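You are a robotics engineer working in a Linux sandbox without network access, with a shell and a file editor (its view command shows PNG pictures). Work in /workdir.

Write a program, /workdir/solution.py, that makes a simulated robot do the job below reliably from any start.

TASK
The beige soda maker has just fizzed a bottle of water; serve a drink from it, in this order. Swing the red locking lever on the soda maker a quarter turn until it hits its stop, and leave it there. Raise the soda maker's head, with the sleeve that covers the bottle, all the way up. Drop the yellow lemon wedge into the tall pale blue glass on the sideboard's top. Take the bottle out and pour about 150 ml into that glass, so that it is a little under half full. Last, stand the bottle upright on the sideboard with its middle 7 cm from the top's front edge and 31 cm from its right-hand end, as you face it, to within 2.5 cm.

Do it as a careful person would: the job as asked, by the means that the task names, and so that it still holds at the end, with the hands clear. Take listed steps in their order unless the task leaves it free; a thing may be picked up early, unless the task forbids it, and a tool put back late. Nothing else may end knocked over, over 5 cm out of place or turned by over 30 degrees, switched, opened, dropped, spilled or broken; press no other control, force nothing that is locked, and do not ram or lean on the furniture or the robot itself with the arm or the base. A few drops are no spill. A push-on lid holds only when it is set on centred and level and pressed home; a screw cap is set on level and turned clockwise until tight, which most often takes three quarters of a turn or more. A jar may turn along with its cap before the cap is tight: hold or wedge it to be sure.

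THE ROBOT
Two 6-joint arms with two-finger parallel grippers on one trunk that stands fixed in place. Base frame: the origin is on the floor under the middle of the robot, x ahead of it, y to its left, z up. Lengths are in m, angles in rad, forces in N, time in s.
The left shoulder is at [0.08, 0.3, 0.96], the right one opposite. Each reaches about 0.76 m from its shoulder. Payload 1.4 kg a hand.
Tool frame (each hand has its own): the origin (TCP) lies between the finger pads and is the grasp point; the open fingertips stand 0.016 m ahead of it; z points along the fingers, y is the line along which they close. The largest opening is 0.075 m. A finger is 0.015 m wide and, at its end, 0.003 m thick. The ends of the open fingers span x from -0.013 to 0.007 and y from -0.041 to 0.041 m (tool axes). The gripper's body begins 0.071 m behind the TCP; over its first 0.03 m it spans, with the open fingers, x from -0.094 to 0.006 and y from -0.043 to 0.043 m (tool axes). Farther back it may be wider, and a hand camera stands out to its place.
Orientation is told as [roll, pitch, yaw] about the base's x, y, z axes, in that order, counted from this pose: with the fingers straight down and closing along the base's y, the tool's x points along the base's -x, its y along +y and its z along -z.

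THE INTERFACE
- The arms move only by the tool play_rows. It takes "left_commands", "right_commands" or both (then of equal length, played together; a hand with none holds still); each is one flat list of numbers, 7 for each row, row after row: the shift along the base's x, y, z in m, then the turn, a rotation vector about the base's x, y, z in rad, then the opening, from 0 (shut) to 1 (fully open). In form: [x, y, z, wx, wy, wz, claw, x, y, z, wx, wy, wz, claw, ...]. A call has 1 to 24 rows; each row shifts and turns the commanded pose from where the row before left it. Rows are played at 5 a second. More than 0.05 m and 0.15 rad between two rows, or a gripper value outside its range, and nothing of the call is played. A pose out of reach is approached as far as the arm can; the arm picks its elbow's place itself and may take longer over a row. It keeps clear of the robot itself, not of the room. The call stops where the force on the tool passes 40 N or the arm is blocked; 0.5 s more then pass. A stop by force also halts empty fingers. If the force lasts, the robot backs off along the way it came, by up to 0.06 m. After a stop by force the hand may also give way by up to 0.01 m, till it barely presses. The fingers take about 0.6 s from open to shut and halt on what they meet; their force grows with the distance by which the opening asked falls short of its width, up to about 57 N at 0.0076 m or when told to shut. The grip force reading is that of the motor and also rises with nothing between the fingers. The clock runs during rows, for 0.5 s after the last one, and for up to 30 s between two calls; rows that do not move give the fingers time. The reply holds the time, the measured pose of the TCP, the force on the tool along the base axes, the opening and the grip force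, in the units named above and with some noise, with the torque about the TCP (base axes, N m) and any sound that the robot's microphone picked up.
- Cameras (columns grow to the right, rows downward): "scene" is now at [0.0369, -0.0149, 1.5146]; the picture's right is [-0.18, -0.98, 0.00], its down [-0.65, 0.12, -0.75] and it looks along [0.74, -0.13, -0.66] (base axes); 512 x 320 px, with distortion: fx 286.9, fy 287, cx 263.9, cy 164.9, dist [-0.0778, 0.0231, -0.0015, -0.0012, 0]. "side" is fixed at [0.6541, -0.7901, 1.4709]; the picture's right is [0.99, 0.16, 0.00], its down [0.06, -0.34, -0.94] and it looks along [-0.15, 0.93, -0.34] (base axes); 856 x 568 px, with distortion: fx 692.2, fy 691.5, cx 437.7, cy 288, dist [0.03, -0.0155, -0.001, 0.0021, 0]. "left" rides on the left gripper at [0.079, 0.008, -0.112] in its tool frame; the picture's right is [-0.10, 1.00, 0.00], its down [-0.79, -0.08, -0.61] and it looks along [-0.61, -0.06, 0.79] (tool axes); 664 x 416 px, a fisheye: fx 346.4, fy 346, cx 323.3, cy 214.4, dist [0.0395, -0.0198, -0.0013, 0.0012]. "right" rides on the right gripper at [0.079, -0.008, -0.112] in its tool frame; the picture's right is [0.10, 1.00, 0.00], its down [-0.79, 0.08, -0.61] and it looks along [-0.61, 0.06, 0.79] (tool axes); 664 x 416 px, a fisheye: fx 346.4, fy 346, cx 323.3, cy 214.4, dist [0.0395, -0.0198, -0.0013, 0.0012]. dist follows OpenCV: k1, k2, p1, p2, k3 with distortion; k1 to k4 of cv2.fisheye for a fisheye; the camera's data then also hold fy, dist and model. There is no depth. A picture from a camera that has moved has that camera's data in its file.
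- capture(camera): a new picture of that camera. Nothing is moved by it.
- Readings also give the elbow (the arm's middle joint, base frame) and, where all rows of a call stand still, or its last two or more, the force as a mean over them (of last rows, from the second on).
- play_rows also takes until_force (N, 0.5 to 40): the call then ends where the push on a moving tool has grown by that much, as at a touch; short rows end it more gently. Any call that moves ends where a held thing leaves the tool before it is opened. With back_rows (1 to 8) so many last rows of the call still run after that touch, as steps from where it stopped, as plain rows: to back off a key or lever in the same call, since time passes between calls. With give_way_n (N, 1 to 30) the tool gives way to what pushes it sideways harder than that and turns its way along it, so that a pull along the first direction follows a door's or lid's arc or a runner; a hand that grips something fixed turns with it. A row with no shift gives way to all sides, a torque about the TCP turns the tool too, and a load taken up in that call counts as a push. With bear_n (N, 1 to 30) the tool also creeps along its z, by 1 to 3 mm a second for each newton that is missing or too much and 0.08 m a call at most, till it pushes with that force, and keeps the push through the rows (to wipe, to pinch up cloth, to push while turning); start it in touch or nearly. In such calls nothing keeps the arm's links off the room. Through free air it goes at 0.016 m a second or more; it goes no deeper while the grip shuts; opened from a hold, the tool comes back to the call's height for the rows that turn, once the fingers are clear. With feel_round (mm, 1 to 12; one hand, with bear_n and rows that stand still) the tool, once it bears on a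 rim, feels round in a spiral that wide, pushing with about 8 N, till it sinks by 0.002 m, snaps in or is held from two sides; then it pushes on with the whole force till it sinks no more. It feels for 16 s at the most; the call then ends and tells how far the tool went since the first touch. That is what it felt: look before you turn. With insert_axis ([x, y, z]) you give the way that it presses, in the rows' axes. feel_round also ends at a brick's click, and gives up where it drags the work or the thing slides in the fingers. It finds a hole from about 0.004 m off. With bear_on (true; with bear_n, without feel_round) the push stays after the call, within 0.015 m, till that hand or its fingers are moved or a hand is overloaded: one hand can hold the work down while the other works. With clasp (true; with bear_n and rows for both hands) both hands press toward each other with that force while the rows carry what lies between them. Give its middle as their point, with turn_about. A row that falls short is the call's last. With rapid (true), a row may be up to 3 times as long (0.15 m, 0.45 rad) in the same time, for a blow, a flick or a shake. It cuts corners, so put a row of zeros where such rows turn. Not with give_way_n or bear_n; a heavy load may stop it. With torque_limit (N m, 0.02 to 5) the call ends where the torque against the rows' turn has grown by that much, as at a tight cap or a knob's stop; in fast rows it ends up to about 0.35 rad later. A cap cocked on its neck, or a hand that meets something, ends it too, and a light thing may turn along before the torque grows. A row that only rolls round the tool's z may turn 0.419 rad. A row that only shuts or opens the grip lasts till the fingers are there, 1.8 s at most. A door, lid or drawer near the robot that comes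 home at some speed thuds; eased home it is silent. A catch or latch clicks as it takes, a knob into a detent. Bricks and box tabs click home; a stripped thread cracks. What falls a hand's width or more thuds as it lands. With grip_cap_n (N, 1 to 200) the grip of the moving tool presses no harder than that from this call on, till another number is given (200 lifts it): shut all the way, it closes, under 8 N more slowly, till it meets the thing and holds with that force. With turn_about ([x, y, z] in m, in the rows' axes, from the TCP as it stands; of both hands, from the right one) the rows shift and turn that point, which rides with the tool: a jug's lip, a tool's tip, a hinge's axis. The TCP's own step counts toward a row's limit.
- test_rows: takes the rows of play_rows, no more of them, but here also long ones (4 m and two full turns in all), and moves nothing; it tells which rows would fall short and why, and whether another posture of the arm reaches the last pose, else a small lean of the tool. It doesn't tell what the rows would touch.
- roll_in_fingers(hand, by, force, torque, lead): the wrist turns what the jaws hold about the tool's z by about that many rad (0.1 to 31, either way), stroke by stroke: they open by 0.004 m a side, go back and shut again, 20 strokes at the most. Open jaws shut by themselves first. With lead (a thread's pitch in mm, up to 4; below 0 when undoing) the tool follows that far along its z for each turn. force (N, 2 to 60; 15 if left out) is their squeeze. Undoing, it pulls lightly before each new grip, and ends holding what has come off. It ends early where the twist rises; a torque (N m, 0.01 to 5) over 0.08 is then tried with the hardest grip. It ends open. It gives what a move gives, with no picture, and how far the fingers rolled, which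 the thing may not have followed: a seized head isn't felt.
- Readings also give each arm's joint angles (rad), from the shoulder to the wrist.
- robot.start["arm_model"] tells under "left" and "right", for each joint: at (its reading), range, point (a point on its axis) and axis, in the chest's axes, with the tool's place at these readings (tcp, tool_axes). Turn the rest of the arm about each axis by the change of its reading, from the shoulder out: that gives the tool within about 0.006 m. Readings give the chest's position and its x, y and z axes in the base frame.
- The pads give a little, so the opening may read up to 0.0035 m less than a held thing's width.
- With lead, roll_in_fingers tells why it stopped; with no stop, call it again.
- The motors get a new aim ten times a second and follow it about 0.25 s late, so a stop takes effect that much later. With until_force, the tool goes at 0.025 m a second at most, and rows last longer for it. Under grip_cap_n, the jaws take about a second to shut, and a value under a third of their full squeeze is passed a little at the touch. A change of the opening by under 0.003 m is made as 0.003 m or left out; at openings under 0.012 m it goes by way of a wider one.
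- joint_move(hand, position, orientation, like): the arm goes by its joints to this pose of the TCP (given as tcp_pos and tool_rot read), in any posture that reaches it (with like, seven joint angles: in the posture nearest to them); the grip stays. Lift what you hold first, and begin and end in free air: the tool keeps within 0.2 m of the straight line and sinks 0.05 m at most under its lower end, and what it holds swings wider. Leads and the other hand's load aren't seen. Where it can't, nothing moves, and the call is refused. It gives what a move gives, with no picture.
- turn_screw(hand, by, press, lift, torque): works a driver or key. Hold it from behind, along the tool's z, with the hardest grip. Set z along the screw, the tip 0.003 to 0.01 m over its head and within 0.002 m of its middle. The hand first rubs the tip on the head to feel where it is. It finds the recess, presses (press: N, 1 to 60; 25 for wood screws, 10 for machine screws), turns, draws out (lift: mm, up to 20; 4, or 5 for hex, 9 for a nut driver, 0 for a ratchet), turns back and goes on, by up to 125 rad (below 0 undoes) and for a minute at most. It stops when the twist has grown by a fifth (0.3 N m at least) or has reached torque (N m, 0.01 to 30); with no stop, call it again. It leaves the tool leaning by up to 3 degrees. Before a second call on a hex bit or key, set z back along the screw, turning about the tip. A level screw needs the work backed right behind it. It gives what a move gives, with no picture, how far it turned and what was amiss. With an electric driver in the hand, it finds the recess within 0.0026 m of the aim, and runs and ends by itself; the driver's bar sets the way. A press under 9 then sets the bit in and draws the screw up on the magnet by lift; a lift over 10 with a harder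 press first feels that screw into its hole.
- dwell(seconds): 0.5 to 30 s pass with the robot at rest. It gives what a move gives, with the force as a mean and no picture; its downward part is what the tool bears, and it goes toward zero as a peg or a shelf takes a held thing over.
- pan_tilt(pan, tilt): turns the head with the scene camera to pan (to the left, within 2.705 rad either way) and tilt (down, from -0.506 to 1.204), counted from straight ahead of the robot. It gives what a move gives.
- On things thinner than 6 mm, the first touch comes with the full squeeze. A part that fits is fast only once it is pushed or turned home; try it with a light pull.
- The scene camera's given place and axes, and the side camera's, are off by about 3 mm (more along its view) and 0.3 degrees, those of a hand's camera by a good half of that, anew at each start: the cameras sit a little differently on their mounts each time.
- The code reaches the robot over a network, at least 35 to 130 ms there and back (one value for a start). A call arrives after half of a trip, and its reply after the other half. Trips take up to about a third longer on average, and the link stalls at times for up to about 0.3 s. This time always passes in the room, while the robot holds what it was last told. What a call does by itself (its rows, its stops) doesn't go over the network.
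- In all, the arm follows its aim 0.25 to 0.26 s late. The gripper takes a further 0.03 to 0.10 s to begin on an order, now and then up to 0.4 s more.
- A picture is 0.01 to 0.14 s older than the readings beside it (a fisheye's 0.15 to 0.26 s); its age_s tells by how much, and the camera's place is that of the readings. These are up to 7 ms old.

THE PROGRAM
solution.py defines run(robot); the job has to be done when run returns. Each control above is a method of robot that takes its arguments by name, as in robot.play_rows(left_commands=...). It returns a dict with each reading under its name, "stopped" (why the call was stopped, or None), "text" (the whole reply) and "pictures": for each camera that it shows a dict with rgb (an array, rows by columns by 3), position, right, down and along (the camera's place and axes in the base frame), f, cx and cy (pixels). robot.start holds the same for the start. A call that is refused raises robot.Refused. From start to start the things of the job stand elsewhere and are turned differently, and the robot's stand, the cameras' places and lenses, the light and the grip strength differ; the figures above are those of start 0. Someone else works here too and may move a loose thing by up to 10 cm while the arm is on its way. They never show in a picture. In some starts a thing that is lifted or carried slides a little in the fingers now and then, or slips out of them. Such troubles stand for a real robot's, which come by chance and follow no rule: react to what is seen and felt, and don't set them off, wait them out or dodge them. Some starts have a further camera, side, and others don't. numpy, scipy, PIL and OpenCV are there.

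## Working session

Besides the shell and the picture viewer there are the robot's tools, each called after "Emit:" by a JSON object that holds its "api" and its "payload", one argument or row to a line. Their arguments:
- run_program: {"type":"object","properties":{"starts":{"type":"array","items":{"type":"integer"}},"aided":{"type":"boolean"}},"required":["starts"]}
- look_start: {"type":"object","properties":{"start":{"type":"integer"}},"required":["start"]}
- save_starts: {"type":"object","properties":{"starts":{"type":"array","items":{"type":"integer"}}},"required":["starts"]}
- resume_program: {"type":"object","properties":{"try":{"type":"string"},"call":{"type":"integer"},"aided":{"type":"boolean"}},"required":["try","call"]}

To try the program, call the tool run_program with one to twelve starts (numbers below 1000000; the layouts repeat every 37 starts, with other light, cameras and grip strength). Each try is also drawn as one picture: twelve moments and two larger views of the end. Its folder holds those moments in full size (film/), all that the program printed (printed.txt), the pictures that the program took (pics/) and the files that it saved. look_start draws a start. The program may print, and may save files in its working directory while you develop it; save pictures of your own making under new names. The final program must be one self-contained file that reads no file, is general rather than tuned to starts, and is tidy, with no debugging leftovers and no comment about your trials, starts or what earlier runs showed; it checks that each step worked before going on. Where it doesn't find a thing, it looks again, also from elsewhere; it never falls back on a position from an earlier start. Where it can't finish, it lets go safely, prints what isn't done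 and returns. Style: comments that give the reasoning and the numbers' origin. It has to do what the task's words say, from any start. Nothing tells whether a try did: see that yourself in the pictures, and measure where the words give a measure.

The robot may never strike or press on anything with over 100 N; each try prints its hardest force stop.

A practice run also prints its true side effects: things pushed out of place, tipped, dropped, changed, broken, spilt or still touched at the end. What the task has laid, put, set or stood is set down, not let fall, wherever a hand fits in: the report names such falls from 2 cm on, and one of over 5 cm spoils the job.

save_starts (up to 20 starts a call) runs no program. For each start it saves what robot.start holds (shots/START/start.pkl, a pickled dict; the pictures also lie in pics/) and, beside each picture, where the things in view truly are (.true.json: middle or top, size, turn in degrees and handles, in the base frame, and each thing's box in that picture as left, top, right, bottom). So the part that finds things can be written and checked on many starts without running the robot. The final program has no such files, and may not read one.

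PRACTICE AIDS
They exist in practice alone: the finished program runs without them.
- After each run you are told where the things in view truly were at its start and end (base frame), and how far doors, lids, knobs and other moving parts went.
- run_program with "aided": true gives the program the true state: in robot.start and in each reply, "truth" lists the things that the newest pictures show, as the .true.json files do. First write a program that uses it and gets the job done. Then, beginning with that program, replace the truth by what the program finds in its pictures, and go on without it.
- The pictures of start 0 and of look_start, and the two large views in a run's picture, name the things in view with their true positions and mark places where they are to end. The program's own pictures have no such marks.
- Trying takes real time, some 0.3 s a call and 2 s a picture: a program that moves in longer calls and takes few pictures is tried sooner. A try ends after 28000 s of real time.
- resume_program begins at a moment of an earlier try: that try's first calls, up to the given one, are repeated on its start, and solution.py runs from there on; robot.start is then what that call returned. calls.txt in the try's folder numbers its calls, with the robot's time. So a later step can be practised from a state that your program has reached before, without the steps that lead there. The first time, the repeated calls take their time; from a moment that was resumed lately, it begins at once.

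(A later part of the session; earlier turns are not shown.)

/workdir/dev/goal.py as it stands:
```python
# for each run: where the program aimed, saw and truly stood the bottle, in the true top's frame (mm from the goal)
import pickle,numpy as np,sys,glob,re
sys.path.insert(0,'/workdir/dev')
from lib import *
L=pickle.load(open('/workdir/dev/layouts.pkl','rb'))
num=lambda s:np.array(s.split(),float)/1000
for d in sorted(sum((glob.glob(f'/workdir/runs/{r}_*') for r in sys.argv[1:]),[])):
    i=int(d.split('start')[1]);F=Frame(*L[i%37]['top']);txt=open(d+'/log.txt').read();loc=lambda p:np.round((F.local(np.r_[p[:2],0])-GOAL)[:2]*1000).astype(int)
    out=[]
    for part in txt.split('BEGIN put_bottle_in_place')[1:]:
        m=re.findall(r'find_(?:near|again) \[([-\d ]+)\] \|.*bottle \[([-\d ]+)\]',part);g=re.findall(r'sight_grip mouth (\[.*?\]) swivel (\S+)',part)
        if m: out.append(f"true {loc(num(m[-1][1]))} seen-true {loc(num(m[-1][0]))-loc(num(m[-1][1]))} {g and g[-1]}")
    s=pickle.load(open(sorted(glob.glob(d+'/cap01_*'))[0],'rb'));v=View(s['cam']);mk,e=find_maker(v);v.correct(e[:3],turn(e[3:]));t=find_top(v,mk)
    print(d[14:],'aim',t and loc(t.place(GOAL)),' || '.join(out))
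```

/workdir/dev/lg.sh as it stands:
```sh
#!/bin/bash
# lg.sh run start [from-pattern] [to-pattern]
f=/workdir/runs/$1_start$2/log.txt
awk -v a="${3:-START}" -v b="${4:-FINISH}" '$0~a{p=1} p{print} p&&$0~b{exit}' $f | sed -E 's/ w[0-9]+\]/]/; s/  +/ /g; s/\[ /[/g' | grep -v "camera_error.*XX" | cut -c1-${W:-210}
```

Emit:
{"api": "run_program", "payload": {
  "starts": [444,445,452,453,459,456,462,463,470,472,477,480],
  "aided": true
}}

```text
start 444: the program ran to its end; ended at 217 s after 143 calls; force stops 0; side effects: none; picture: runs/053_start444/film.png
truly, at the start (base frame, m): soda maker catch middle [0.706, 0.069, 1.176], turned to 0.0 degrees (shut 0.0, open 90.0); soda maker head middle [0.657, 0.122, 1.132], slid to 0.135 (shut 0.0, open 0.138); lemon wedge middle [0.495, 0.181, 0.867], turned 3.0 degrees; tall glass middle [0.708, -0.077, 0.925], turned 60.0 degrees; soda bottle middle [0.656, 0.122, 0.989], turned 180.0 degrees; sideboard top [0.511, 0.76, 0.86], turned -180.0 degrees; filter spigot middle [0.644, 0.382, 1.044], turned to 0.0 degrees (shut 0.0, open 60.0); linen cupboard drawer middle [0.624, 0.1, 0.733], slid to 0.0 (shut 0.0, open 0.304); water filter middle [0.734, 0.382, 0.99], turned -90.0 degrees; dispenser knob middle [0.606, 0.62, 1.026], turned to 0.0 degrees (shut 0.0, open 360.0); fizz button middle [0.661, 0.122, 1.159], slid to -0.0 (shut 0.0, open 0.003); soda maker middle [0.701, 0.122, 1.08], turned -90.0 degrees; cereal dispenser middle [0.676, 0.62, 1.035], turned -90.0 degrees; filter reservoir middle [0.756, 0.382, 1.145], turned -90.0 degrees
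truly, at the end (base frame, m): soda maker catch middle [0.699, 0.064, 1.176], turned to 90.0 degrees (shut 0.0, open 90.0); soda maker head middle [0.655, 0.122, 1.267], slid to 0.0001 (shut 0.0, open 0.138); lemon wedge middle [0.709, -0.079, 0.876], turned 169.0 degrees; tall glass middle [0.708, -0.077, 0.925], turned 60.0 degrees; soda bottle middle [0.507, 0.065, 0.975], turned 178.0 degrees; sideboard top [0.511, 0.76, 0.86], turned -180.0 degrees; dispenser knob middle [0.606, 0.62, 1.026], turned to 0.0 degrees (shut 0.0, open 360.0); ice button middle [0.502, 0.91, 0.96], slid to -0.0 (shut 0.0, open 0.003); filter spigot middle [0.644, 0.382, 1.044], turned to 0.0 degrees (shut 0.0, open 60.0); cereal dispenser middle [0.676, 0.62, 1.035], turned -90.0 degrees
truly, parts that move: soda maker catch turns from 0 (shut) to 90 (open) degrees: 0 at the start, 0 to 90 on the way, 90 at the end; soda maker head slides from 0 (shut) to 138 (open) mm: 135 at the start, 0 to 135 on the way, 0.1 at the end; filter spigot turns from 0 (shut) to 60 (open) degrees: 0 at the start, 0 to 0 on the way, 0 at the end; linen cupboard drawer slides from 0 (shut) to 304 (open) mm: 0 at the start, 0 to 0 on the way, 0 at the end; dispenser knob turns from 0 (shut) to 360 (open) degrees: 0 at the start, 0 to 0 on the way, 0 at the end; fizz button slides from 0 (shut) to 3 (open) mm: -0 at the start, -0 to -0 on the way, -0 at the end; ice button slides from 0 (shut) to 3 (open) mm: -0 at the start, -0 to -0 on the way, -0 at the end
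swing27<75> swing50<90> squee78<90> lift_114 serve151 pour_198 put_b217 | seen 136 ml, bottle 401 -> 258 w1355

start 445: the program ran to its end; ended at 256 s after 182 calls; force stops 0; side effects: none; picture: runs/053_start445/film.png
truly, at the start (base frame, m): soda maker catch middle [0.636, -0.047, 1.176], turned to 0.0 degrees (shut 0.0, open 90.0); soda maker head middle [0.639, 0.026, 1.132], slid to 0.135 (shut 0.0, open 0.138); lemon wedge middle [0.645, 0.27, 0.867], turned 21.0 degrees; tall glass middle [0.452, 0.057, 0.925], turned 174.0 degrees; soda bottle middle [0.638, 0.026, 0.989], turned 135.0 degrees; sideboard top [0.969, 0.671, 0.86], turned 135.0 degrees; lid middle [0.566, -0.212, 0.868], turned 135.0 degrees; linen cupboard drawer middle [0.583, 0.124, 0.733], slid to 0.0 (shut 0.0, open 0.304); soda maker middle [0.67, -0.006, 1.08], turned -135.0 degrees
truly, at the end (base frame, m): soda maker catch middle [0.625, -0.047, 1.176], turned to 90.0 degrees (shut 0.0, open 90.0); soda maker head middle [0.632, 0.026, 1.267], slid to 0.0001 (shut 0.0, open 0.138); lemon wedge middle [0.445, 0.052, 0.876], turned 131.0 degrees; tall glass middle [0.452, 0.057, 0.925], turned 174.0 degrees; soda bottle middle [0.478, 0.177, 0.975], turned 151.0 degrees; sideboard top [0.969, 0.671, 0.86], turned 135.0 degrees
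truly, parts that move: soda maker catch turns from 0 (shut) to 90 (open) degrees: 0 at the start, 0 to 90 on the way, 90 at the end; soda maker head slides from 0 (shut) to 138 (open) mm: 135 at the start, 0 to 135 on the way, 0.1 at the end; linen cupboard drawer slides from 0 (shut) to 304 (open) mm: 0 at the start, 0 to 0 on the way, 0 at the end; fizz button slides from 0 (shut) to 3 (open) mm: -0 at the start, -0 to -0 on the way, -0 at the end; filter spigot turns from 0 (shut) to 60 (open) degrees: 0 at the start, 0 to 0 on the way, 0 at the end; dispenser knob turns from 0 (shut) to 360 (open) degrees: 0 at the start, 0 to 0 on the way, 0 at the end
swing28<90> squee50<90> lift_88 serve_lemon!(the lemon wedge isn't where it was seen) serve145 pour_193 put_b205 put_b232 put_b255 | seen 151 ml, bottle 399 -> 251 w1747

start 452: the program ran to its end; ended at 192 s after 140 calls; force stops 0; side effects: none; picture: runs/053_start452/film.png
truly, at the start (base frame, m): soda maker catch middle [0.669, -0.079, 1.176], turned to 0.0 degrees (shut 0.0, open 90.0); soda maker head middle [0.671, -0.007, 1.132], slid to 0.135 (shut 0.0, open 0.138); lemon wedge middle [0.704, 0.148, 0.867], turned 135.0 degrees; tall glass middle [0.623, -0.159, 0.925], turned 64.0 degrees; soda bottle middle [0.671, -0.006, 0.989], turned 135.0 degrees; sideboard top [0.969, 0.671, 0.86], turned 135.0 degrees; lid middle [0.566, -0.212, 0.868], turned 135.0 degrees; linen cupboard drawer middle [0.583, 0.124, 0.733], slid to 0.0 (shut 0.0, open 0.304); soda maker middle [0.702, -0.038, 1.08], turned -135.0 degrees
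truly, at the end (base frame, m): soda maker catch middle [0.659, -0.078, 1.176], turned to 90.0 degrees (shut 0.0, open 90.0); soda maker head middle [0.667, -0.005, 1.267], slid to 0.0001 (shut 0.0, open 0.138); lemon wedge middle [0.623, -0.168, 0.876], turned 171.0 degrees; tall glass middle [0.623, -0.159, 0.925], turned 64.0 degrees; soda bottle middle [0.47, 0.174, 0.975], turned 150.0 degrees; sideboard top [0.969, 0.671, 0.86], turned 135.0 degrees
truly, parts that move: soda maker catch turns from 0 (shut) to 90 (open) degrees: 0 at the start, 0 to 90 on the way, 90 at the end; soda maker head slides from 0 (shut) to 138 (open) mm: 135 at the start, 0 to 135 on the way, 0.1 at the end; linen cupboard drawer slides from 0 (shut) to 304 (open) mm: 0 at the start, 0 to 0 on the way, 0 at the end; fizz button slides from 0 (shut) to 3 (open) mm: -0 at the start, -0 to -0 on the way, -0 at the end; filter spigot turns from 0 (shut) to 60 (open) degrees: 0 at the start, 0 to 0 on the way, 0 at the end; dispenser knob turns from 0 (shut) to 360 (open) degrees: 0 at the start, 0 to 0 on the way, 0 at the end
swing28<90> squee50<90> lift_89 serve127 pour_174 put_b192 | seen 154 ml, bottle 397 -> 241 w1283

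start 453: the program ran to its end; ended at 248 s after 181 calls; force stops 0; side effects: none; picture: runs/053_start453/film.png
truly, at the start (base frame, m): soda maker catch middle [0.706, 0.086, 1.176], turned to 0.0 degrees (shut 0.0, open 90.0); soda maker head middle [0.657, 0.139, 1.132], slid to 0.135 (shut 0.0, open 0.138); lemon wedge middle [0.49, 0.38, 0.867], turned 96.0 degrees; tall glass middle [0.621, -0.039, 0.925], turned -69.0 degrees; soda bottle middle [0.656, 0.139, 0.989], turned 180.0 degrees; sideboard top [0.511, 0.76, 0.86], turned -180.0 degrees; filter spigot middle [0.644, 0.399, 1.044], turned to 0.0 degrees (shut 0.0, open 60.0); linen cupboard drawer middle [0.624, 0.1, 0.733], slid to 0.0 (shut 0.0, open 0.304); water filter middle [0.734, 0.399, 0.99], turned -90.0 degrees; dispenser knob middle [0.606, 0.62, 1.026], turned to 0.0 degrees (shut 0.0, open 360.0); fizz button middle [0.661, 0.139, 1.159], slid to -0.0 (shut 0.0, open 0.003); soda maker middle [0.701, 0.139, 1.08], turned -90.0 degrees; cereal dispenser middle [0.676, 0.62, 1.035], turned -90.0 degrees; filter reservoir middle [0.756, 0.399, 1.145], turned -90.0 degrees
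truly, at the end (base frame, m): soda maker catch middle [0.698, 0.082, 1.176], turned to 89.6 degrees (shut 0.0, open 90.0); soda maker head middle [0.654, 0.14, 1.267], slid to 0.0001 (shut 0.0, open 0.138); lemon wedge middle [0.624, -0.052, 0.882], turned 150.0 degrees; tall glass middle [0.621, -0.039, 0.925], turned -69.0 degrees; soda bottle middle [0.517, 0.071, 0.975], turned 169.0 degrees; sideboard top [0.511, 0.76, 0.86], turned -180.0 degrees; dispenser knob middle [0.606, 0.62, 1.026], turned to 0.0 degrees (shut 0.0, open 360.0); filter spigot middle [0.644, 0.399, 1.044], turned to 0.0 degrees (shut 0.0, open 60.0); cereal dispenser middle [0.676, 0.62, 1.035], turned -90.0 degrees
truly, parts that move: soda maker catch turns from 0 (shut) to 90 (open) degrees: 0 at the start, 0 to 90 on the way, 89.6 at the end; soda maker head slides from 0 (shut) to 138 (open) mm: 135 at the start, 0 to 135 on the way, 0.1 at the end; filter spigot turns from 0 (shut) to 60 (open) degrees: 0 at the start, 0 to 0 on the way, 0 at the end; linen cupboard drawer slides from 0 (shut) to 304 (open) mm: 0 at the start, 0 to 0 on the way, 0 at the end; dispenser knob turns from 0 (shut) to 360 (open) degrees: 0 at the start, 0 to 0 on the way, 0 at the end; fizz button slides from 0 (shut) to 3 (open) mm: -0 at the start, -0 to -0 on the way, -0 at the end; ice button slides from 0 (shut) to 3 (open) mm: -0 at the start, -0 to -0 on the way, -0 at the end; china cupboard drawer slides from 0 (shut) to 304 (open) mm: 0 at the start, 0 to 0 on the way, 0 at the end
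swing23<63> swing40<90> squee60<90> lift_95 serve_lemon!(the left hand was stopped: stopped in row 4 (left hand): the held thing left the tool; the commanded pose is now the measured one) serve_lemon!(the left hand was stopped: stopped in row 4 (left hand): the held thing left the tool; the commanded pose is now the measured one) serve187 pour_232 put_b248 | seen 139 ml, bottle 392 -> 263 w1514

start 459: the program ran to its end; ended at 185 s after 142 calls; force stops 0; side effects: none; picture: runs/053_start459/film.png
truly, at the start (base frame, m): soda maker catch middle [0.706, 0.035, 1.176], turned to 0.0 degrees (shut 0.0, open 90.0); soda maker head middle [0.657, 0.088, 1.132], slid to 0.135 (shut 0.0, open 0.138); lemon wedge middle [0.536, 0.189, 0.867], turned 22.0 degrees; tall glass middle [0.663, -0.117, 0.925], turned -82.0 degrees; soda bottle middle [0.656, 0.088, 0.989], turned 180.0 degrees; linen cupboard drawer middle [0.624, 0.2, 0.733], slid to 0.0 (shut 0.0, open 0.304); filter spigot middle [0.644, 0.348, 1.044], turned to 0.0 degrees (shut 0.0, open 60.0); water filter middle [0.734, 0.348, 0.99], turned -90.0 degrees; fizz button middle [0.661, 0.088, 1.159], slid to -0.0 (shut 0.0, open 0.003); filter reservoir middle [0.756, 0.348, 1.145], turned -90.0 degrees
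truly, at the end (base frame, m): soda maker catch middle [0.699, 0.03, 1.176], turned to 90.0 degrees (shut 0.0, open 90.0); soda maker head middle [0.655, 0.089, 1.267], slid to 0.0001 (shut 0.0, open 0.138); lemon wedge middle [0.662, -0.115, 0.876], turned 15.0 degrees; tall glass middle [0.663, -0.117, 0.925], turned -82.0 degrees; soda bottle middle [0.516, 0.163, 0.975], turned -171.0 degrees; sideboard top [0.511, 0.86, 0.86], turned -180.0 degrees; dispenser knob middle [0.606, 0.72, 1.026], turned to 0.0 degrees (shut 0.0, open 360.0); filter spigot middle [0.644, 0.348, 1.044], turned to 0.0 degrees (shut 0.0, open 60.0)
truly, parts that move: soda maker catch turns from 0 (shut) to 90 (open) degrees: 0 at the start, 0 to 90 on the way, 90 at the end; soda maker head slides from 0 (shut) to 138 (open) mm: 135 at the start, 0 to 135 on the way, 0.1 at the end; linen cupboard drawer slides from 0 (shut) to 304 (open) mm: 0 at the start, 0 to 0 on the way, 0 at the end; filter spigot turns from 0 (shut) to 60 (open) degrees: 0 at the start, 0 to 0 on the way, 0 at the end; fizz button slides from 0 (shut) to 3 (open) mm: -0 at the start, -0 to -0 on the way, -0 at the end; dispenser knob turns from 0 (shut) to 360 (open) degrees: 0 at the start, 0 to 0 on the way, 0 at the end
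swing27<90> squee51<90> lift_84 serve117 pour_162 put_b185 | seen 150 ml, bottle 394 -> 237 w1275

start 456: the program ran to its end; ended at 187 s after 130 calls; force stops 0; side effects: none; picture: runs/053_start456/film.png
truly, at the start (base frame, m): soda maker catch middle [0.688, -0.098, 1.176], turned to 0.0 degrees (shut 0.0, open 90.0); soda maker head middle [0.691, -0.025, 1.132], slid to 0.135 (shut 0.0, open 0.138); lemon wedge middle [0.678, 0.201, 0.867], turned 106.0 degrees; tall glass middle [0.595, -0.182, 0.925], turned 84.0 degrees; soda bottle middle [0.691, -0.025, 0.989], turned 135.0 degrees; sideboard top [1.04, 0.53, 0.86], turned 135.0 degrees; lid middle [0.636, -0.354, 0.868], turned 135.0 degrees; linen cupboard drawer middle [0.653, -0.017, 0.733], slid to 0.0 (shut 0.0, open 0.304)
truly, at the end (base frame, m): soda maker catch middle [0.68, -0.097, 1.176], turned to 90.0 degrees (shut 0.0, open 90.0); soda maker head middle [0.688, -0.024, 1.267], slid to 0.0001 (shut 0.0, open 0.138); lemon wedge middle [0.594, -0.181, 0.876], turned 0.0 degrees; tall glass middle [0.595, -0.182, 0.925], turned 84.0 degrees; soda bottle middle [0.545, 0.038, 0.975], turned 137.0 degrees; sideboard top [1.04, 0.53, 0.86], turned 135.0 degrees
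truly, parts that move: soda maker catch turns from 0 (shut) to 90 (open) degrees: 0 at the start, 0 to 90 on the way, 90 at the end; soda maker head slides from 0 (shut) to 138 (open) mm: 135 at the start, 0 to 135 on the way, 0.1 at the end; linen cupboard drawer slides from 0 (shut) to 304 (open) mm: 0 at the start, 0 to 0 on the way, 0 at the end; fizz button slides from 0 (shut) to 3 (open) mm: -0 at the start, -0 to -0 on the way, -0 at the end; filter spigot turns from 0 (shut) to 60 (open) degrees: 0 at the start, 0 to 0 on the way, 0 at the end; dispenser knob turns from 0 (shut) to 360 (open) degrees: 0 at the start, 0 to 0 on the way, 0 at the end
swing28<90> squee49<90> lift_86 serve124 pour_drink!(the left hand was stopped: stopped in row 14 (left hand): the arm was blocked; the commanded pose is now the measured one) pour_169 put_b186 | seen 142 ml, bottle 392 -> 244 w1247

start 462: the program ran to its end; ended at 194 s after 138 calls; force stops 0; side effects: none; picture: runs/053_start462/film.png
truly, at the start (base frame, m): soda maker catch middle [0.706, 0.097, 1.176], turned to 0.0 degrees (shut 0.0, open 90.0); soda maker head middle [0.657, 0.15, 1.132], slid to 0.135 (shut 0.0, open 0.138); lemon wedge middle [0.506, 0.151, 0.867], turned -176.0 degrees; tall glass middle [0.499, -0.118, 0.925], turned 31.0 degrees; soda bottle middle [0.656, 0.15, 0.989], turned 180.0 degrees; filter spigot middle [0.644, 0.41, 1.044], turned to 0.0 degrees (shut 0.0, open 60.0); linen cupboard drawer middle [0.624, 0.1, 0.733], slid to 0.0 (shut 0.0, open 0.304); water filter middle [0.734, 0.41, 0.99], turned -90.0 degrees; fizz button middle [0.661, 0.15, 1.159], slid to -0.0 (shut 0.0, open 0.003); dispenser knob middle [0.606, 0.62, 1.026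], turned to 0.0 degrees (shut 0.0, open 360.0); soda maker middle [0.701, 0.15, 1.08], turned -90.0 degrees; cereal dispenser middle [0.676, 0.62, 1.035], turned -90.0 degrees
truly, at the end (base frame, m): soda maker catch middle [0.699, 0.093, 1.176], turned to 89.9 degrees (shut 0.0, open 90.0); soda maker head middle [0.655, 0.151, 1.267], slid to 0.0001 (shut 0.0, open 0.138); lemon wedge middle [0.497, -0.129, 0.876], turned 171.0 degrees; tall glass middle [0.499, -0.118, 0.925], turned 31.0 degrees; soda bottle middle [0.515, 0.068, 0.975], turned 168.0 degrees; sideboard top [0.511, 0.76, 0.86], turned -180.0 degrees; dispenser knob middle [0.606, 0.62, 1.026], turned to 0.0 degrees (shut 0.0, open 360.0); filter spigot middle [0.644, 0.41, 1.044], turned to 0.0 degrees (shut 0.0, open 60.0)
truly, parts that move: soda maker catch turns from 0 (shut) to 90 (open) degrees: 0 at the start, 0 to 90 on the way, 89.9 at the end; soda maker head slides from 0 (shut) to 138 (open) mm: 135 at the start, 0 to 135 on the way, 0.1 at the end; filter spigot turns from 0 (shut) to 60 (open) degrees: 0 at the start, 0 to 0 on the way, 0 at the end; linen cupboard drawer slides from 0 (shut) to 304 (open) mm: 0 at the start, 0 to 0 on the way, 0 at the end; fizz button slides from 0 (shut) to 3 (open) mm: -0 at the start, -0 to -0 on the way, -0 at the end; dispenser knob turns from 0 (shut) to 360 (open) degrees: 0 at the start, 0 to 0 on the way, 0 at the end
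swing24<65> swing41<90> squee67<90> lift_100 serve135 pour_179 put_b194 | seen 205 ml, bottle 399 -> 198 w1385

start 463: the program ran to its end; ended at 212 s after 150 calls; force stops 0; side effects: none; picture: runs/053_start463/film.png
truly, at the start (base frame, m): soda maker catch middle [0.706, 0.066, 1.176], turned to 0.0 degrees (shut 0.0, open 90.0); soda maker head middle [0.657, 0.119, 1.132], slid to 0.135 (shut 0.0, open 0.138); lemon wedge middle [0.561, 0.235, 0.867], turned 89.0 degrees; tall glass middle [0.58, -0.09, 0.925], turned 2.0 degrees; soda bottle middle [0.656, 0.119, 0.989], turned 180.0 degrees; filter spigot middle [0.644, 0.379, 1.044], turned to 0.0 degrees (shut 0.0, open 60.0); linen cupboard drawer middle [0.624, 0.1, 0.733], slid to 0.0 (shut 0.0, open 0.304); water filter middle [0.734, 0.379, 0.99], turned -90.0 degrees; dispenser knob middle [0.606, 0.62, 1.026], turned to 0.0 degrees (shut 0.0, open 360.0); fizz button middle [0.661, 0.119, 1.159], slid to -0.0 (shut 0.0, open 0.003); soda maker middle [0.701, 0.119, 1.08], turned -90.0 degrees; filter reservoir middle [0.756, 0.379, 1.145], turned -90.0 degrees; cereal dispenser middle [0.676, 0.62, 1.035], turned -90.0 degrees
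truly, at the end (base frame, m): soda maker catch middle [0.695, 0.061, 1.176], turned to 90.0 degrees (shut 0.0, open 90.0); soda maker head middle [0.651, 0.12, 1.267], slid to 0.0001 (shut 0.0, open 0.138); lemon wedge middle [0.58, -0.098, 0.876], turned 172.0 degrees; tall glass middle [0.58, -0.09, 0.925], turned 1.0 degrees; soda bottle middle [0.522, 0.07, 0.975], turned 170.0 degrees; sideboard top [0.511, 0.76, 0.86], turned -180.0 degrees; dispenser knob middle [0.606, 0.62, 1.026], turned to 0.0 degrees (shut 0.0, open 360.0); filter spigot middle [0.644, 0.379, 1.044], turned to 0.0 degrees (shut 0.0, open 60.0); ice button middle [0.502, 0.91, 0.96], slid to -0.0 (shut 0.0, open 0.003); cereal dispenser middle [0.676, 0.62, 1.035], turned -90.0 degrees
truly, parts that move: soda maker catch turns from 0 (shut) to 90 (open) degrees: 0 at the start, 0 to 90 on the way, 90 at the end; soda maker head slides from 0 (shut) to 138 (open) mm: 135 at the start, 0 to 135 on the way, 0.1 at the end; filter spigot turns from 0 (shut) to 60 (open) degrees: 0 at the start, 0 to 0 on the way, 0 at the end; linen cupboard drawer slides from 0 (shut) to 304 (open) mm: 0 at the start, 0 to 0 on the way, 0 at the end; dispenser knob turns from 0 (shut) to 360 (open) degrees: 0 at the start, 0 to 0 on the way, 0 at the end; fizz button slides from 0 (shut) to 3 (open) mm: -0 at the start, -0 to -0 on the way, -0 at the end; ice button slides from 0 (shut) to 3 (open) mm: -0 at the start, -0 to -0 on the way, -0 at the end
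swing26<60> swing46<90> squee72<90> lift_105 serve146 pour_192 put_b211 | seen 148 ml, bottle 399 -> 253 w1425

start 470: the program ran to its end; ended at 299 s after 207 calls; force stops 0; side effects: none; picture: runs/053_start470/film.png
truly, at the start (base frame, m): soda maker catch middle [0.706, 0.094, 1.176], turned to 0.0 degrees (shut 0.0, open 90.0); soda maker head middle [0.657, 0.147, 1.132], slid to 0.135 (shut 0.0, open 0.138); lemon wedge middle [0.539, 0.343, 0.867], turned -99.0 degrees; tall glass middle [0.723, -0.079, 0.925], turned -112.0 degrees; soda bottle middle [0.656, 0.147, 0.989], turned 180.0 degrees; filter spigot middle [0.644, 0.407, 1.044], turned to 0.0 degrees (shut 0.0, open 60.0); linen cupboard drawer middle [0.624, 0.1, 0.733], slid to 0.0 (shut 0.0, open 0.304); water filter middle [0.734, 0.407, 0.99], turned -90.0 degrees; dispenser knob middle [0.606, 0.62, 1.026], turned to 0.0 degrees (shut 0.0, open 360.0); fizz button middle [0.661, 0.147, 1.159], slid to -0.0 (shut 0.0, open 0.003); soda maker middle [0.701, 0.147, 1.08], turned -90.0 degrees; cereal dispenser middle [0.676, 0.62, 1.035], turned -90.0 degrees; filter reservoir middle [0.756, 0.407, 1.145], turned -90.0 degrees
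truly, at the end (base frame, m): soda maker catch middle [0.701, 0.085, 1.176], turned to 90.0 degrees (shut 0.0, open 90.0); soda maker head middle [0.654, 0.142, 1.267], slid to 0.0001 (shut 0.0, open 0.138); lemon wedge middle [0.733, -0.088, 0.879], turned -123.0 degrees; tall glass middle [0.723, -0.079, 0.925], turned -112.0 degrees; soda bottle middle [0.514, 0.069, 0.975], turned 174.0 degrees; sideboard top [0.511, 0.76, 0.86], turned -180.0 degrees; dispenser knob middle [0.606, 0.62, 1.026], turned to 0.0 degrees (shut 0.0, open 360.0); filter spigot middle [0.644, 0.407, 1.044], turned to 0.0 degrees (shut 0.0, open 60.0)
truly, parts that move: soda maker catch turns from 0 (shut) to 90 (open) degrees: 0 at the start, 0 to 90 on the way, 90 at the end; soda maker head slides from 0 (shut) to 138 (open) mm: 135 at the start, 0 to 135 on the way, 0.1 at the end; filter spigot turns from 0 (shut) to 60 (open) degrees: 0 at the start, 0 to 0 on the way, 0 at the end; linen cupboard drawer slides from 0 (shut) to 304 (open) mm: 0 at the start, 0 to 0 on the way, 0 at the end; dispenser knob turns from 0 (shut) to 360 (open) degrees: 0 at the start, 0 to 0 on the way, 0 at the end; fizz button slides from 0 (shut) to 3 (open) mm: -0 at the start, -0 to -0 on the way, -0 at the end; ice button slides from 0 (shut) to 3 (open) mm: -0 at the start, -0 to -0 on the way, -0 at the end
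swing28<57> swing_lever!(the lever didn't go far enough) swing80<90> squee112<90> lift_147 serve184 serve_lemon!(the lemon wedge isn't where it was seen) serve231 pour_278 put_b299 | seen 147 ml, bottle 399 -> 258 w1509

start 472: the program ran to its end; ended at 243 s after 179 calls; force stops 0; side effects: none; picture: runs/053_start472/film.png
truly, at the start (base frame, m): soda maker catch middle [0.706, 0.047, 1.176], turned to 0.0 degrees (shut 0.0, open 90.0); soda maker head middle [0.657, 0.1, 1.132], slid to 0.135 (shut 0.0, open 0.138); lemon wedge middle [0.563, 0.143, 0.867], turned 94.0 degrees; tall glass middle [0.631, -0.101, 0.925], turned -98.0 degrees; soda bottle middle [0.656, 0.1, 0.989], turned 180.0 degrees; sideboard top [0.511, 0.71, 0.86], turned -180.0 degrees; filter spigot middle [0.644, 0.36, 1.044], turned to 0.0 degrees (shut 0.0, open 60.0); linen cupboard drawer middle [0.624, 0.05, 0.733], slid to 0.0 (shut 0.0, open 0.304); dispenser knob middle [0.606, 0.57, 1.026], turned to 0.0 degrees (shut 0.0, open 360.0); water filter middle [0.734, 0.36, 0.99], turned -90.0 degrees; cereal dispenser middle [0.676, 0.57, 1.035], turned -90.0 degrees; fizz button middle [0.661, 0.1, 1.159], slid to -0.0 (shut 0.0, open 0.003); filter reservoir middle [0.756, 0.36, 1.145], turned -90.0 degrees; soda maker middle [0.701, 0.1, 1.08], turned -90.0 degrees
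truly, at the end (base frame, m): soda maker catch middle [0.7, 0.042, 1.176], turned to 90.0 degrees (shut 0.0, open 90.0); soda maker head middle [0.655, 0.1, 1.267], slid to 0.0001 (shut 0.0, open 0.138); lemon wedge middle [0.626, -0.102, 0.876], turned 151.0 degrees; tall glass middle [0.631, -0.101, 0.925], turned -98.0 degrees; soda bottle middle [0.512, 0.027, 0.975], turned 165.0 degrees; sideboard top [0.511, 0.71, 0.86], turned -180.0 degrees; dispenser knob middle [0.606, 0.57, 1.026], turned to 0.0 degrees (shut 0.0, open 360.0); filter spigot middle [0.644, 0.36, 1.044], turned to 0.0 degrees (shut 0.0, open 60.0); cereal dispenser middle [0.676, 0.57, 1.035], turned -90.0 degrees
truly, parts that move: soda maker catch turns from 0 (shut) to 90 (open) degrees: 0 at the start, 0 to 90 on the way, 90 at the end; soda maker head slides from 0 (shut) to 138 (open) mm: 135 at the start, 0 to 135 on the way, 0.1 at the end; filter spigot turns from 0 (shut) to 60 (open) degrees: 0 at the start, 0 to 0 on the way, 0 at the end; linen cupboard drawer slides from 0 (shut) to 304 (open) mm: 0 at the start, 0 to 0 on the way, 0 at the end; dispenser knob turns from 0 (shut) to 360 (open) degrees: 0 at the start, 0 to 0 on the way, 0 at the end; fizz button slides from 0 (shut) to 3 (open) mm: -0 at the start, -0 to -0 on the way, -0 at the end; ice button slides from 0 (shut) to 3 (open) mm: -0 at the start, -0 to -0 on the way, -0 at the end
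swing25<90> squee48<90> lift_82 serve_lemon!(the lemon wedge isn't where it was seen) serve_lemon!(the lemon wedge isn't where it was seen) serve_lemon!(the lemon wedge isn't where it was seen) serve_lemon!(the lemon wedge isn't where it was seen) serve181 pour_226 put_b243 | seen 145 ml, bottle 399 -> 251 w1528

start 477: the program ran to its end; ended at 195 s after 146 calls; force stops 0; side effects: none; picture: runs/053_start477/film.png
truly, at the start (base frame, m): soda maker catch middle [0.671, -0.082, 1.176], turned to 0.0 degrees (shut 0.0, open 90.0); soda maker head middle [0.674, -0.009, 1.132], slid to 0.135 (shut 0.0, open 0.138); lemon wedge middle [0.706, 0.146, 0.867], turned 135.0 degrees; tall glass middle [0.463, -0.097, 0.925], turned 92.0 degrees; soda bottle middle [0.673, -0.008, 0.989], turned 135.0 degrees; sideboard top [0.969, 0.671, 0.86], turned 135.0 degrees; lid middle [0.566, -0.212, 0.868], turned 135.0 degrees; linen cupboard drawer middle [0.583, 0.124, 0.733], slid to 0.0 (shut 0.0, open 0.304)
truly, at the end (base frame, m): soda maker catch middle [0.663, -0.081, 1.176], turned to 90.0 degrees (shut 0.0, open 90.0); soda maker head middle [0.671, -0.008, 1.267], slid to 0.0001 (shut 0.0, open 0.138); lemon wedge middle [0.462, -0.099, 0.876], turned 139.0 degrees; tall glass middle [0.463, -0.097, 0.925], turned 92.0 degrees; soda bottle middle [0.487, 0.175, 0.975], turned 149.0 degrees; sideboard top [0.969, 0.671, 0.86], turned 135.0 degrees
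truly, parts that move: soda maker catch turns from 0 (shut) to 90 (open) degrees: 0 at the start, 0 to 90 on the way, 90 at the end; soda maker head slides from 0 (shut) to 138 (open) mm: 135 at the start, 0 to 135 on the way, 0.1 at the end; linen cupboard drawer slides from 0 (shut) to 304 (open) mm: 0 at the start, 0 to 0 on the way, 0 at the end; fizz button slides from 0 (shut) to 3 (open) mm: -0 at the start, -0 to -0 on the way, -0 at the end; filter spigot turns from 0 (shut) to 60 (open) degrees: 0 at the start, 0 to 0 on the way, 0 at the end; dispenser knob turns from 0 (shut) to 360 (open) degrees: 0 at the start, 0 to 0 on the way, 0 at the end
swing26<90> squee48<90> lift_87 serve125 pour_177 put_b195 | seen 156 ml, bottle 406 -> 241 w1318

start 480: the program ran to its end; ended at 182 s after 136 calls; force stops 0; side effects: none; picture: runs/053_start480/film.png
truly, at the start (base frame, m): soda maker catch middle [0.706, 0.118, 1.176], turned to 0.0 degrees (shut 0.0, open 90.0); soda maker head middle [0.657, 0.171, 1.132], slid to 0.135 (shut 0.0, open 0.138); lemon wedge middle [0.541, 0.371, 0.867], turned 121.0 degrees; tall glass middle [0.492, -0.046, 0.925], turned 169.0 degrees; soda bottle middle [0.656, 0.171, 0.989], turned 180.0 degrees; sideboard top [0.511, 0.81, 0.86], turned -180.0 degrees; linen cupboard drawer middle [0.624, 0.15, 0.733], slid to 0.0 (shut 0.0, open 0.304); filter spigot middle [0.644, 0.431, 1.044], turned to 0.0 degrees (shut 0.0, open 60.0); water filter middle [0.734, 0.431, 0.99], turned -90.0 degrees; fizz button middle [0.661, 0.171, 1.159], slid to -0.0 (shut 0.0, open 0.003); soda maker middle [0.701, 0.171, 1.08], turned -90.0 degrees; dispenser knob middle [0.606, 0.67, 1.026], turned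 to 0.0 degrees (shut 0.0, open 360.0)
truly, at the end (base frame, m): soda maker catch middle [0.7, 0.113, 1.176], turned to 89.6 degrees (shut 0.0, open 90.0); soda maker head middle [0.655, 0.171, 1.267], slid to 0.0001 (shut 0.0, open 0.138); lemon wedge middle [0.493, -0.049, 0.876], turned 169.0 degrees; tall glass middle [0.492, -0.046, 0.925], turned 169.0 degrees; soda bottle middle [0.523, 0.119, 0.975], turned 174.0 degrees; sideboard top [0.511, 0.81, 0.86], turned -180.0 degrees; dispenser knob middle [0.606, 0.67, 1.026], turned to 0.0 degrees (shut 0.0, open 360.0); filter spigot middle [0.644, 0.431, 1.044], turned to 0.0 degrees (shut 0.0, open 60.0)
truly, parts that move: soda maker catch turns from 0 (shut) to 90 (open) degrees: 0 at the start, 0 to 90 on the way, 89.6 at the end; soda maker head slides from 0 (shut) to 138 (open) mm: 135 at the start, 0 to 135 on the way, 0.1 at the end; linen cupboard drawer slides from 0 (shut) to 304 (open) mm: 0 at the start, 0 to 0 on the way, 0 at the end; filter spigot turns from 0 (shut) to 60 (open) degrees: 0 at the start, 0 to 0 on the way, 0 at the end; fizz button slides from 0 (shut) to 3 (open) mm: -0 at the start, -0 to -0 on the way, -0 at the end; dispenser knob turns from 0 (shut) to 360 (open) degrees: 0 at the start, 0 to 0 on the way, 0 at the end
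swing26<90> squee47<90> lift_78 serve115 pour_164 put_b182 | seen 162 ml, bottle 392 -> 241 w1327
```

```bash
cd /workdir && W=170 bash dev/lg.sh 053 462 "BEGIN pour" "END pour" | head -120; python3 dev/goal.py 053
```

```text
[77 135s] BEGIN pour_drink
[78 135s] bottle_holds 398.9932625801908
[78 135s] plan_take l c0.30 room 15 spare 69 p [649 150 1094] az -14 pitch 8 wyaw -0 roll 0 gap 0.075 
[80 139s] camera_error score 0.70 n 570 shift [1 -2 2] turn [-1. 0.4 -0.1]
[80 139s] learn l cap 30 moved [1 -1 2] total [2 0 -5] [0. 1.7 -1.3] at [574 169 1094]
[81 142s] trim miss [-2 0 0] [0.2 -0.2 -0.2] lead [1 0 2]
[82 142s] camera_error score 0.63 n 566 shift [0 0 -3] turn [-0. -0.3 -0.2]
[82 142s] learn l cap 31 moved [0 0 -2] total [2 1 -7] [0. 1.4 -1.6] at [621 157 1091]
[84 145s] trim miss [0 0 1] [-0.1 -0.1 -0. ] lead [0 0 3]
[85 146s] set_gap 0.000 -> 0.0364 F 56.8 miss [-1 -2 2]
[86 150s] plan_pour l c0.14 room 42 spare 44 p [578 -30 1110] az -44 pitch 8 wyaw -15 roll -2 gap 0.035 hand=-1
[91 154s] sight_grip mouth [1 -2 -5] swivel 4.3 gap 0.0349 tilt 2
[93 157s] tilt_to 30.0 miss [0 -1 5] [-1.3 -1.4 -0.1] bottle 30
[94 158s] tilt_to 55.0 miss [0 0 3] [-1.4 -1.1 0.1] bottle 55
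[95 158s] tilt_to 71.4 miss [1 -4 5] [-1.6 -1.2 -0.2] bottle 72
[96 158s] camera_error score 0.70 n 584 shift [0 -3 -1] turn [0.8 0.6 -0. ]
[96 158s] learn l cap 33 moved [0 -3 -3] total [1 -2 -11] [0.9 2.4 -1.3] at [515 -99 1053]
[97 158s] sight_grip mouth [-1 0 -3] swivel 5.0 gap 0.0346 tilt 72
[98 161s] tilt_to 78.4 miss [1 -1 1] [-1.3 -0.9 0.2] bottle 79
[98 161s] trim miss [1 -1 1] [-1.3 -0.9 0.2] lead [0 0 3]
[99 162s] tilt_to 83.4 miss [1 -2 3] [-1.7 -1.1 0.3] bottle 84
[100 162s] learn l cap 35 moved [0 1 1] total [2 -2 -10] [0.9 2.2 -1.3] at [511 -98 1033]
[100 162s] watch_glass None cap 35
[101 163s] tilt_to 84.9 miss [1 -2 3] [-2. -0.9 0.1] bottle 86
[102 163s] learn l cap 36 moved [0 1 0] total [1 0 -10] [0.4 2.5 -1.4] at [511 -98 1032]
[102 163s] watch_glass None cap 36
[103 164s] tilt_to 86.4 miss [1 -2 4] [-2.1 -0.7 0.4] bottle 88
[104 164s] learn l cap 37 moved [-1 -2 -1] total [1 -2 -11] [0.9 2.1 -1.4] at [510 -101 1030]
[104 164s] watch_glass None cap 37
[105 165s] tilt_to 87.1 miss [3 -1 4] [-1.9 -0.8 0.2] bottle 88
[106 165s] learn l cap 38 moved [0 0 -1] total [1 -2 -12] [1.2 1.9 -1.4] at [510 -101 1031]
[106 165s] watch_glass None cap 38
[107 166s] tilt_to 87.8 miss [1 -1 3] [-1.9 -0.5 0.2] bottle 89
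[108 166s] learn l cap 39 moved [0 2 2] total [1 0 -10] [0.5 2.1 -1.4] at [511 -98 1034]
[108 166s] watch_glass None cap 39
[109 167s] tilt_to 88.5 miss [-1 -3 -2] [-1.7 0.1 0.1] bottle 90
[110 167s] learn l cap 40 moved [-1 -1 -1] total [0 -1 -11] [1. 1.9 -1.5] at [512 -100 1036]
[110 167s] watch_glass None cap 40
[111 168s] tilt_to 89.2 miss [1 -1 -4] [-1.7 0.6 0.1] bottle 91
[112 168s] learn l cap 41 moved [0 -1 1] total [1 -2 -11] [1. 1.8 -1.5] at [512 -102 1040]
[112 168s] watch_glass None cap 41
[113 169s] tilt_to 89.9 miss [0 -1 -8] [-1.5 1.2 -0. ] bottle 92
[114 169s] learn l cap 42 moved [0 0 -2] total [1 -2 -12] [0.9 2.3 -1.5] at [513 -101 1042]
[114 169s] watch_glass None cap 42
[115 170s] tilt_to 90.6 miss [0 0 -10] [-1.6 1.7 0.3] bottle 93
[116 170s] learn l cap 43 moved [0 0 1] total [1 -3 -12] [1.1 1.9 -1.6] at [513 -102 1047]
[116 170s] watch_glass None cap 43
[117 171s] tilt_to 91.3 miss [0 0 -15] [-0.7 2.3 0. ] bottle 93
[118 171s] learn l cap 44 moved [1 0 -1] total [2 -3 -12] [1.2 2. -1.5] at [514 -102 1050]
[118 171s] watch_glass 193 cap 44
[119 172s] tilt_to 83.3 miss [1 1 -16] [-0.8 2.7 0.2] bottle 86
[121 174s] learn l cap 45 moved [0 1 2] total [2 -2 -10] [1.2 1.8 -1.5] at [512 -103 1052]
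[121 174s] watch_glass 205 cap 45
[123 176s] tilt_to 55.0 miss [0 -1 8] [-1.3 -1.5 0.1] bottle 55
[124 177s] tilt_to 30.0 miss [0 0 8] [-1. -1.7 0. ] bottle 29
[126 179s] tilt_to 0.0 miss [1 -1 4] [-0.5 -1.5 0. ] bottle 2
[126 179s] END pour_drink | lever 90 pivot [704 93] lift 135 wedge [497 -129 876] glass [499 -118 925] bottle [578 -31 1002]
053_start444 aim [2 3] true [-13  -5] seen-true [4 3] ('[0 0 0]', '3.7')
053_start445 aim [ 1 -1] true [ -5 -18] seen-true [-5  0] ('[ 5  0 -8]', '16.5') || true [-12  -7] seen-true [-4  0] ('[4 2 0]', '2.2') || true [-7 -7] seen-true [-4  2] ('[ 2  1 -1]', '1.3')
053_start452 aim [2 2] true [-10 -14] seen-true [0 6] ('[ 9  1 -2]', '2.2')
053_start453 aim [2 1] true [-3  1] seen-true [2 2] ('[ 6  2 -7]', '4.2')
053_start456 aim [-2 -6] true [-11  -8] seen-true [-2  1] ('[ 1  1 -9]', '7.9')
053_start459 aim [ 4 49] true [-4 -7] seen-true [8 2] ('[-1  1  1]', '1.2')
053_start462 aim [ 1 -6] true [-5 -2] seen-true [ 1 -4] ('[ 1 -2 -7]', '5.7')
053_start463 aim [ 8 -4] true [3 0] seen-true [ 8 -2] ('[ 3  1 -5]', '3.3')
053_start470 aim [5 1] true [-6 -1] seen-true [4 2] ('[1 0 1]', '0.6')
053_start472 aim [-3  2] true [-8  7] seen-true [-1  2] ('[ 5  2 -7]', '11.3')
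053_start477 aim [12  7] true [ 1 -2] seen-true [5 4] ('[ 9 -2 -4]', '2.2')
053_start480 aim [-1 -4] true [ 3 -1] seen-true [-1  0] ('[ 4 -1 -8]', '11.2')
```

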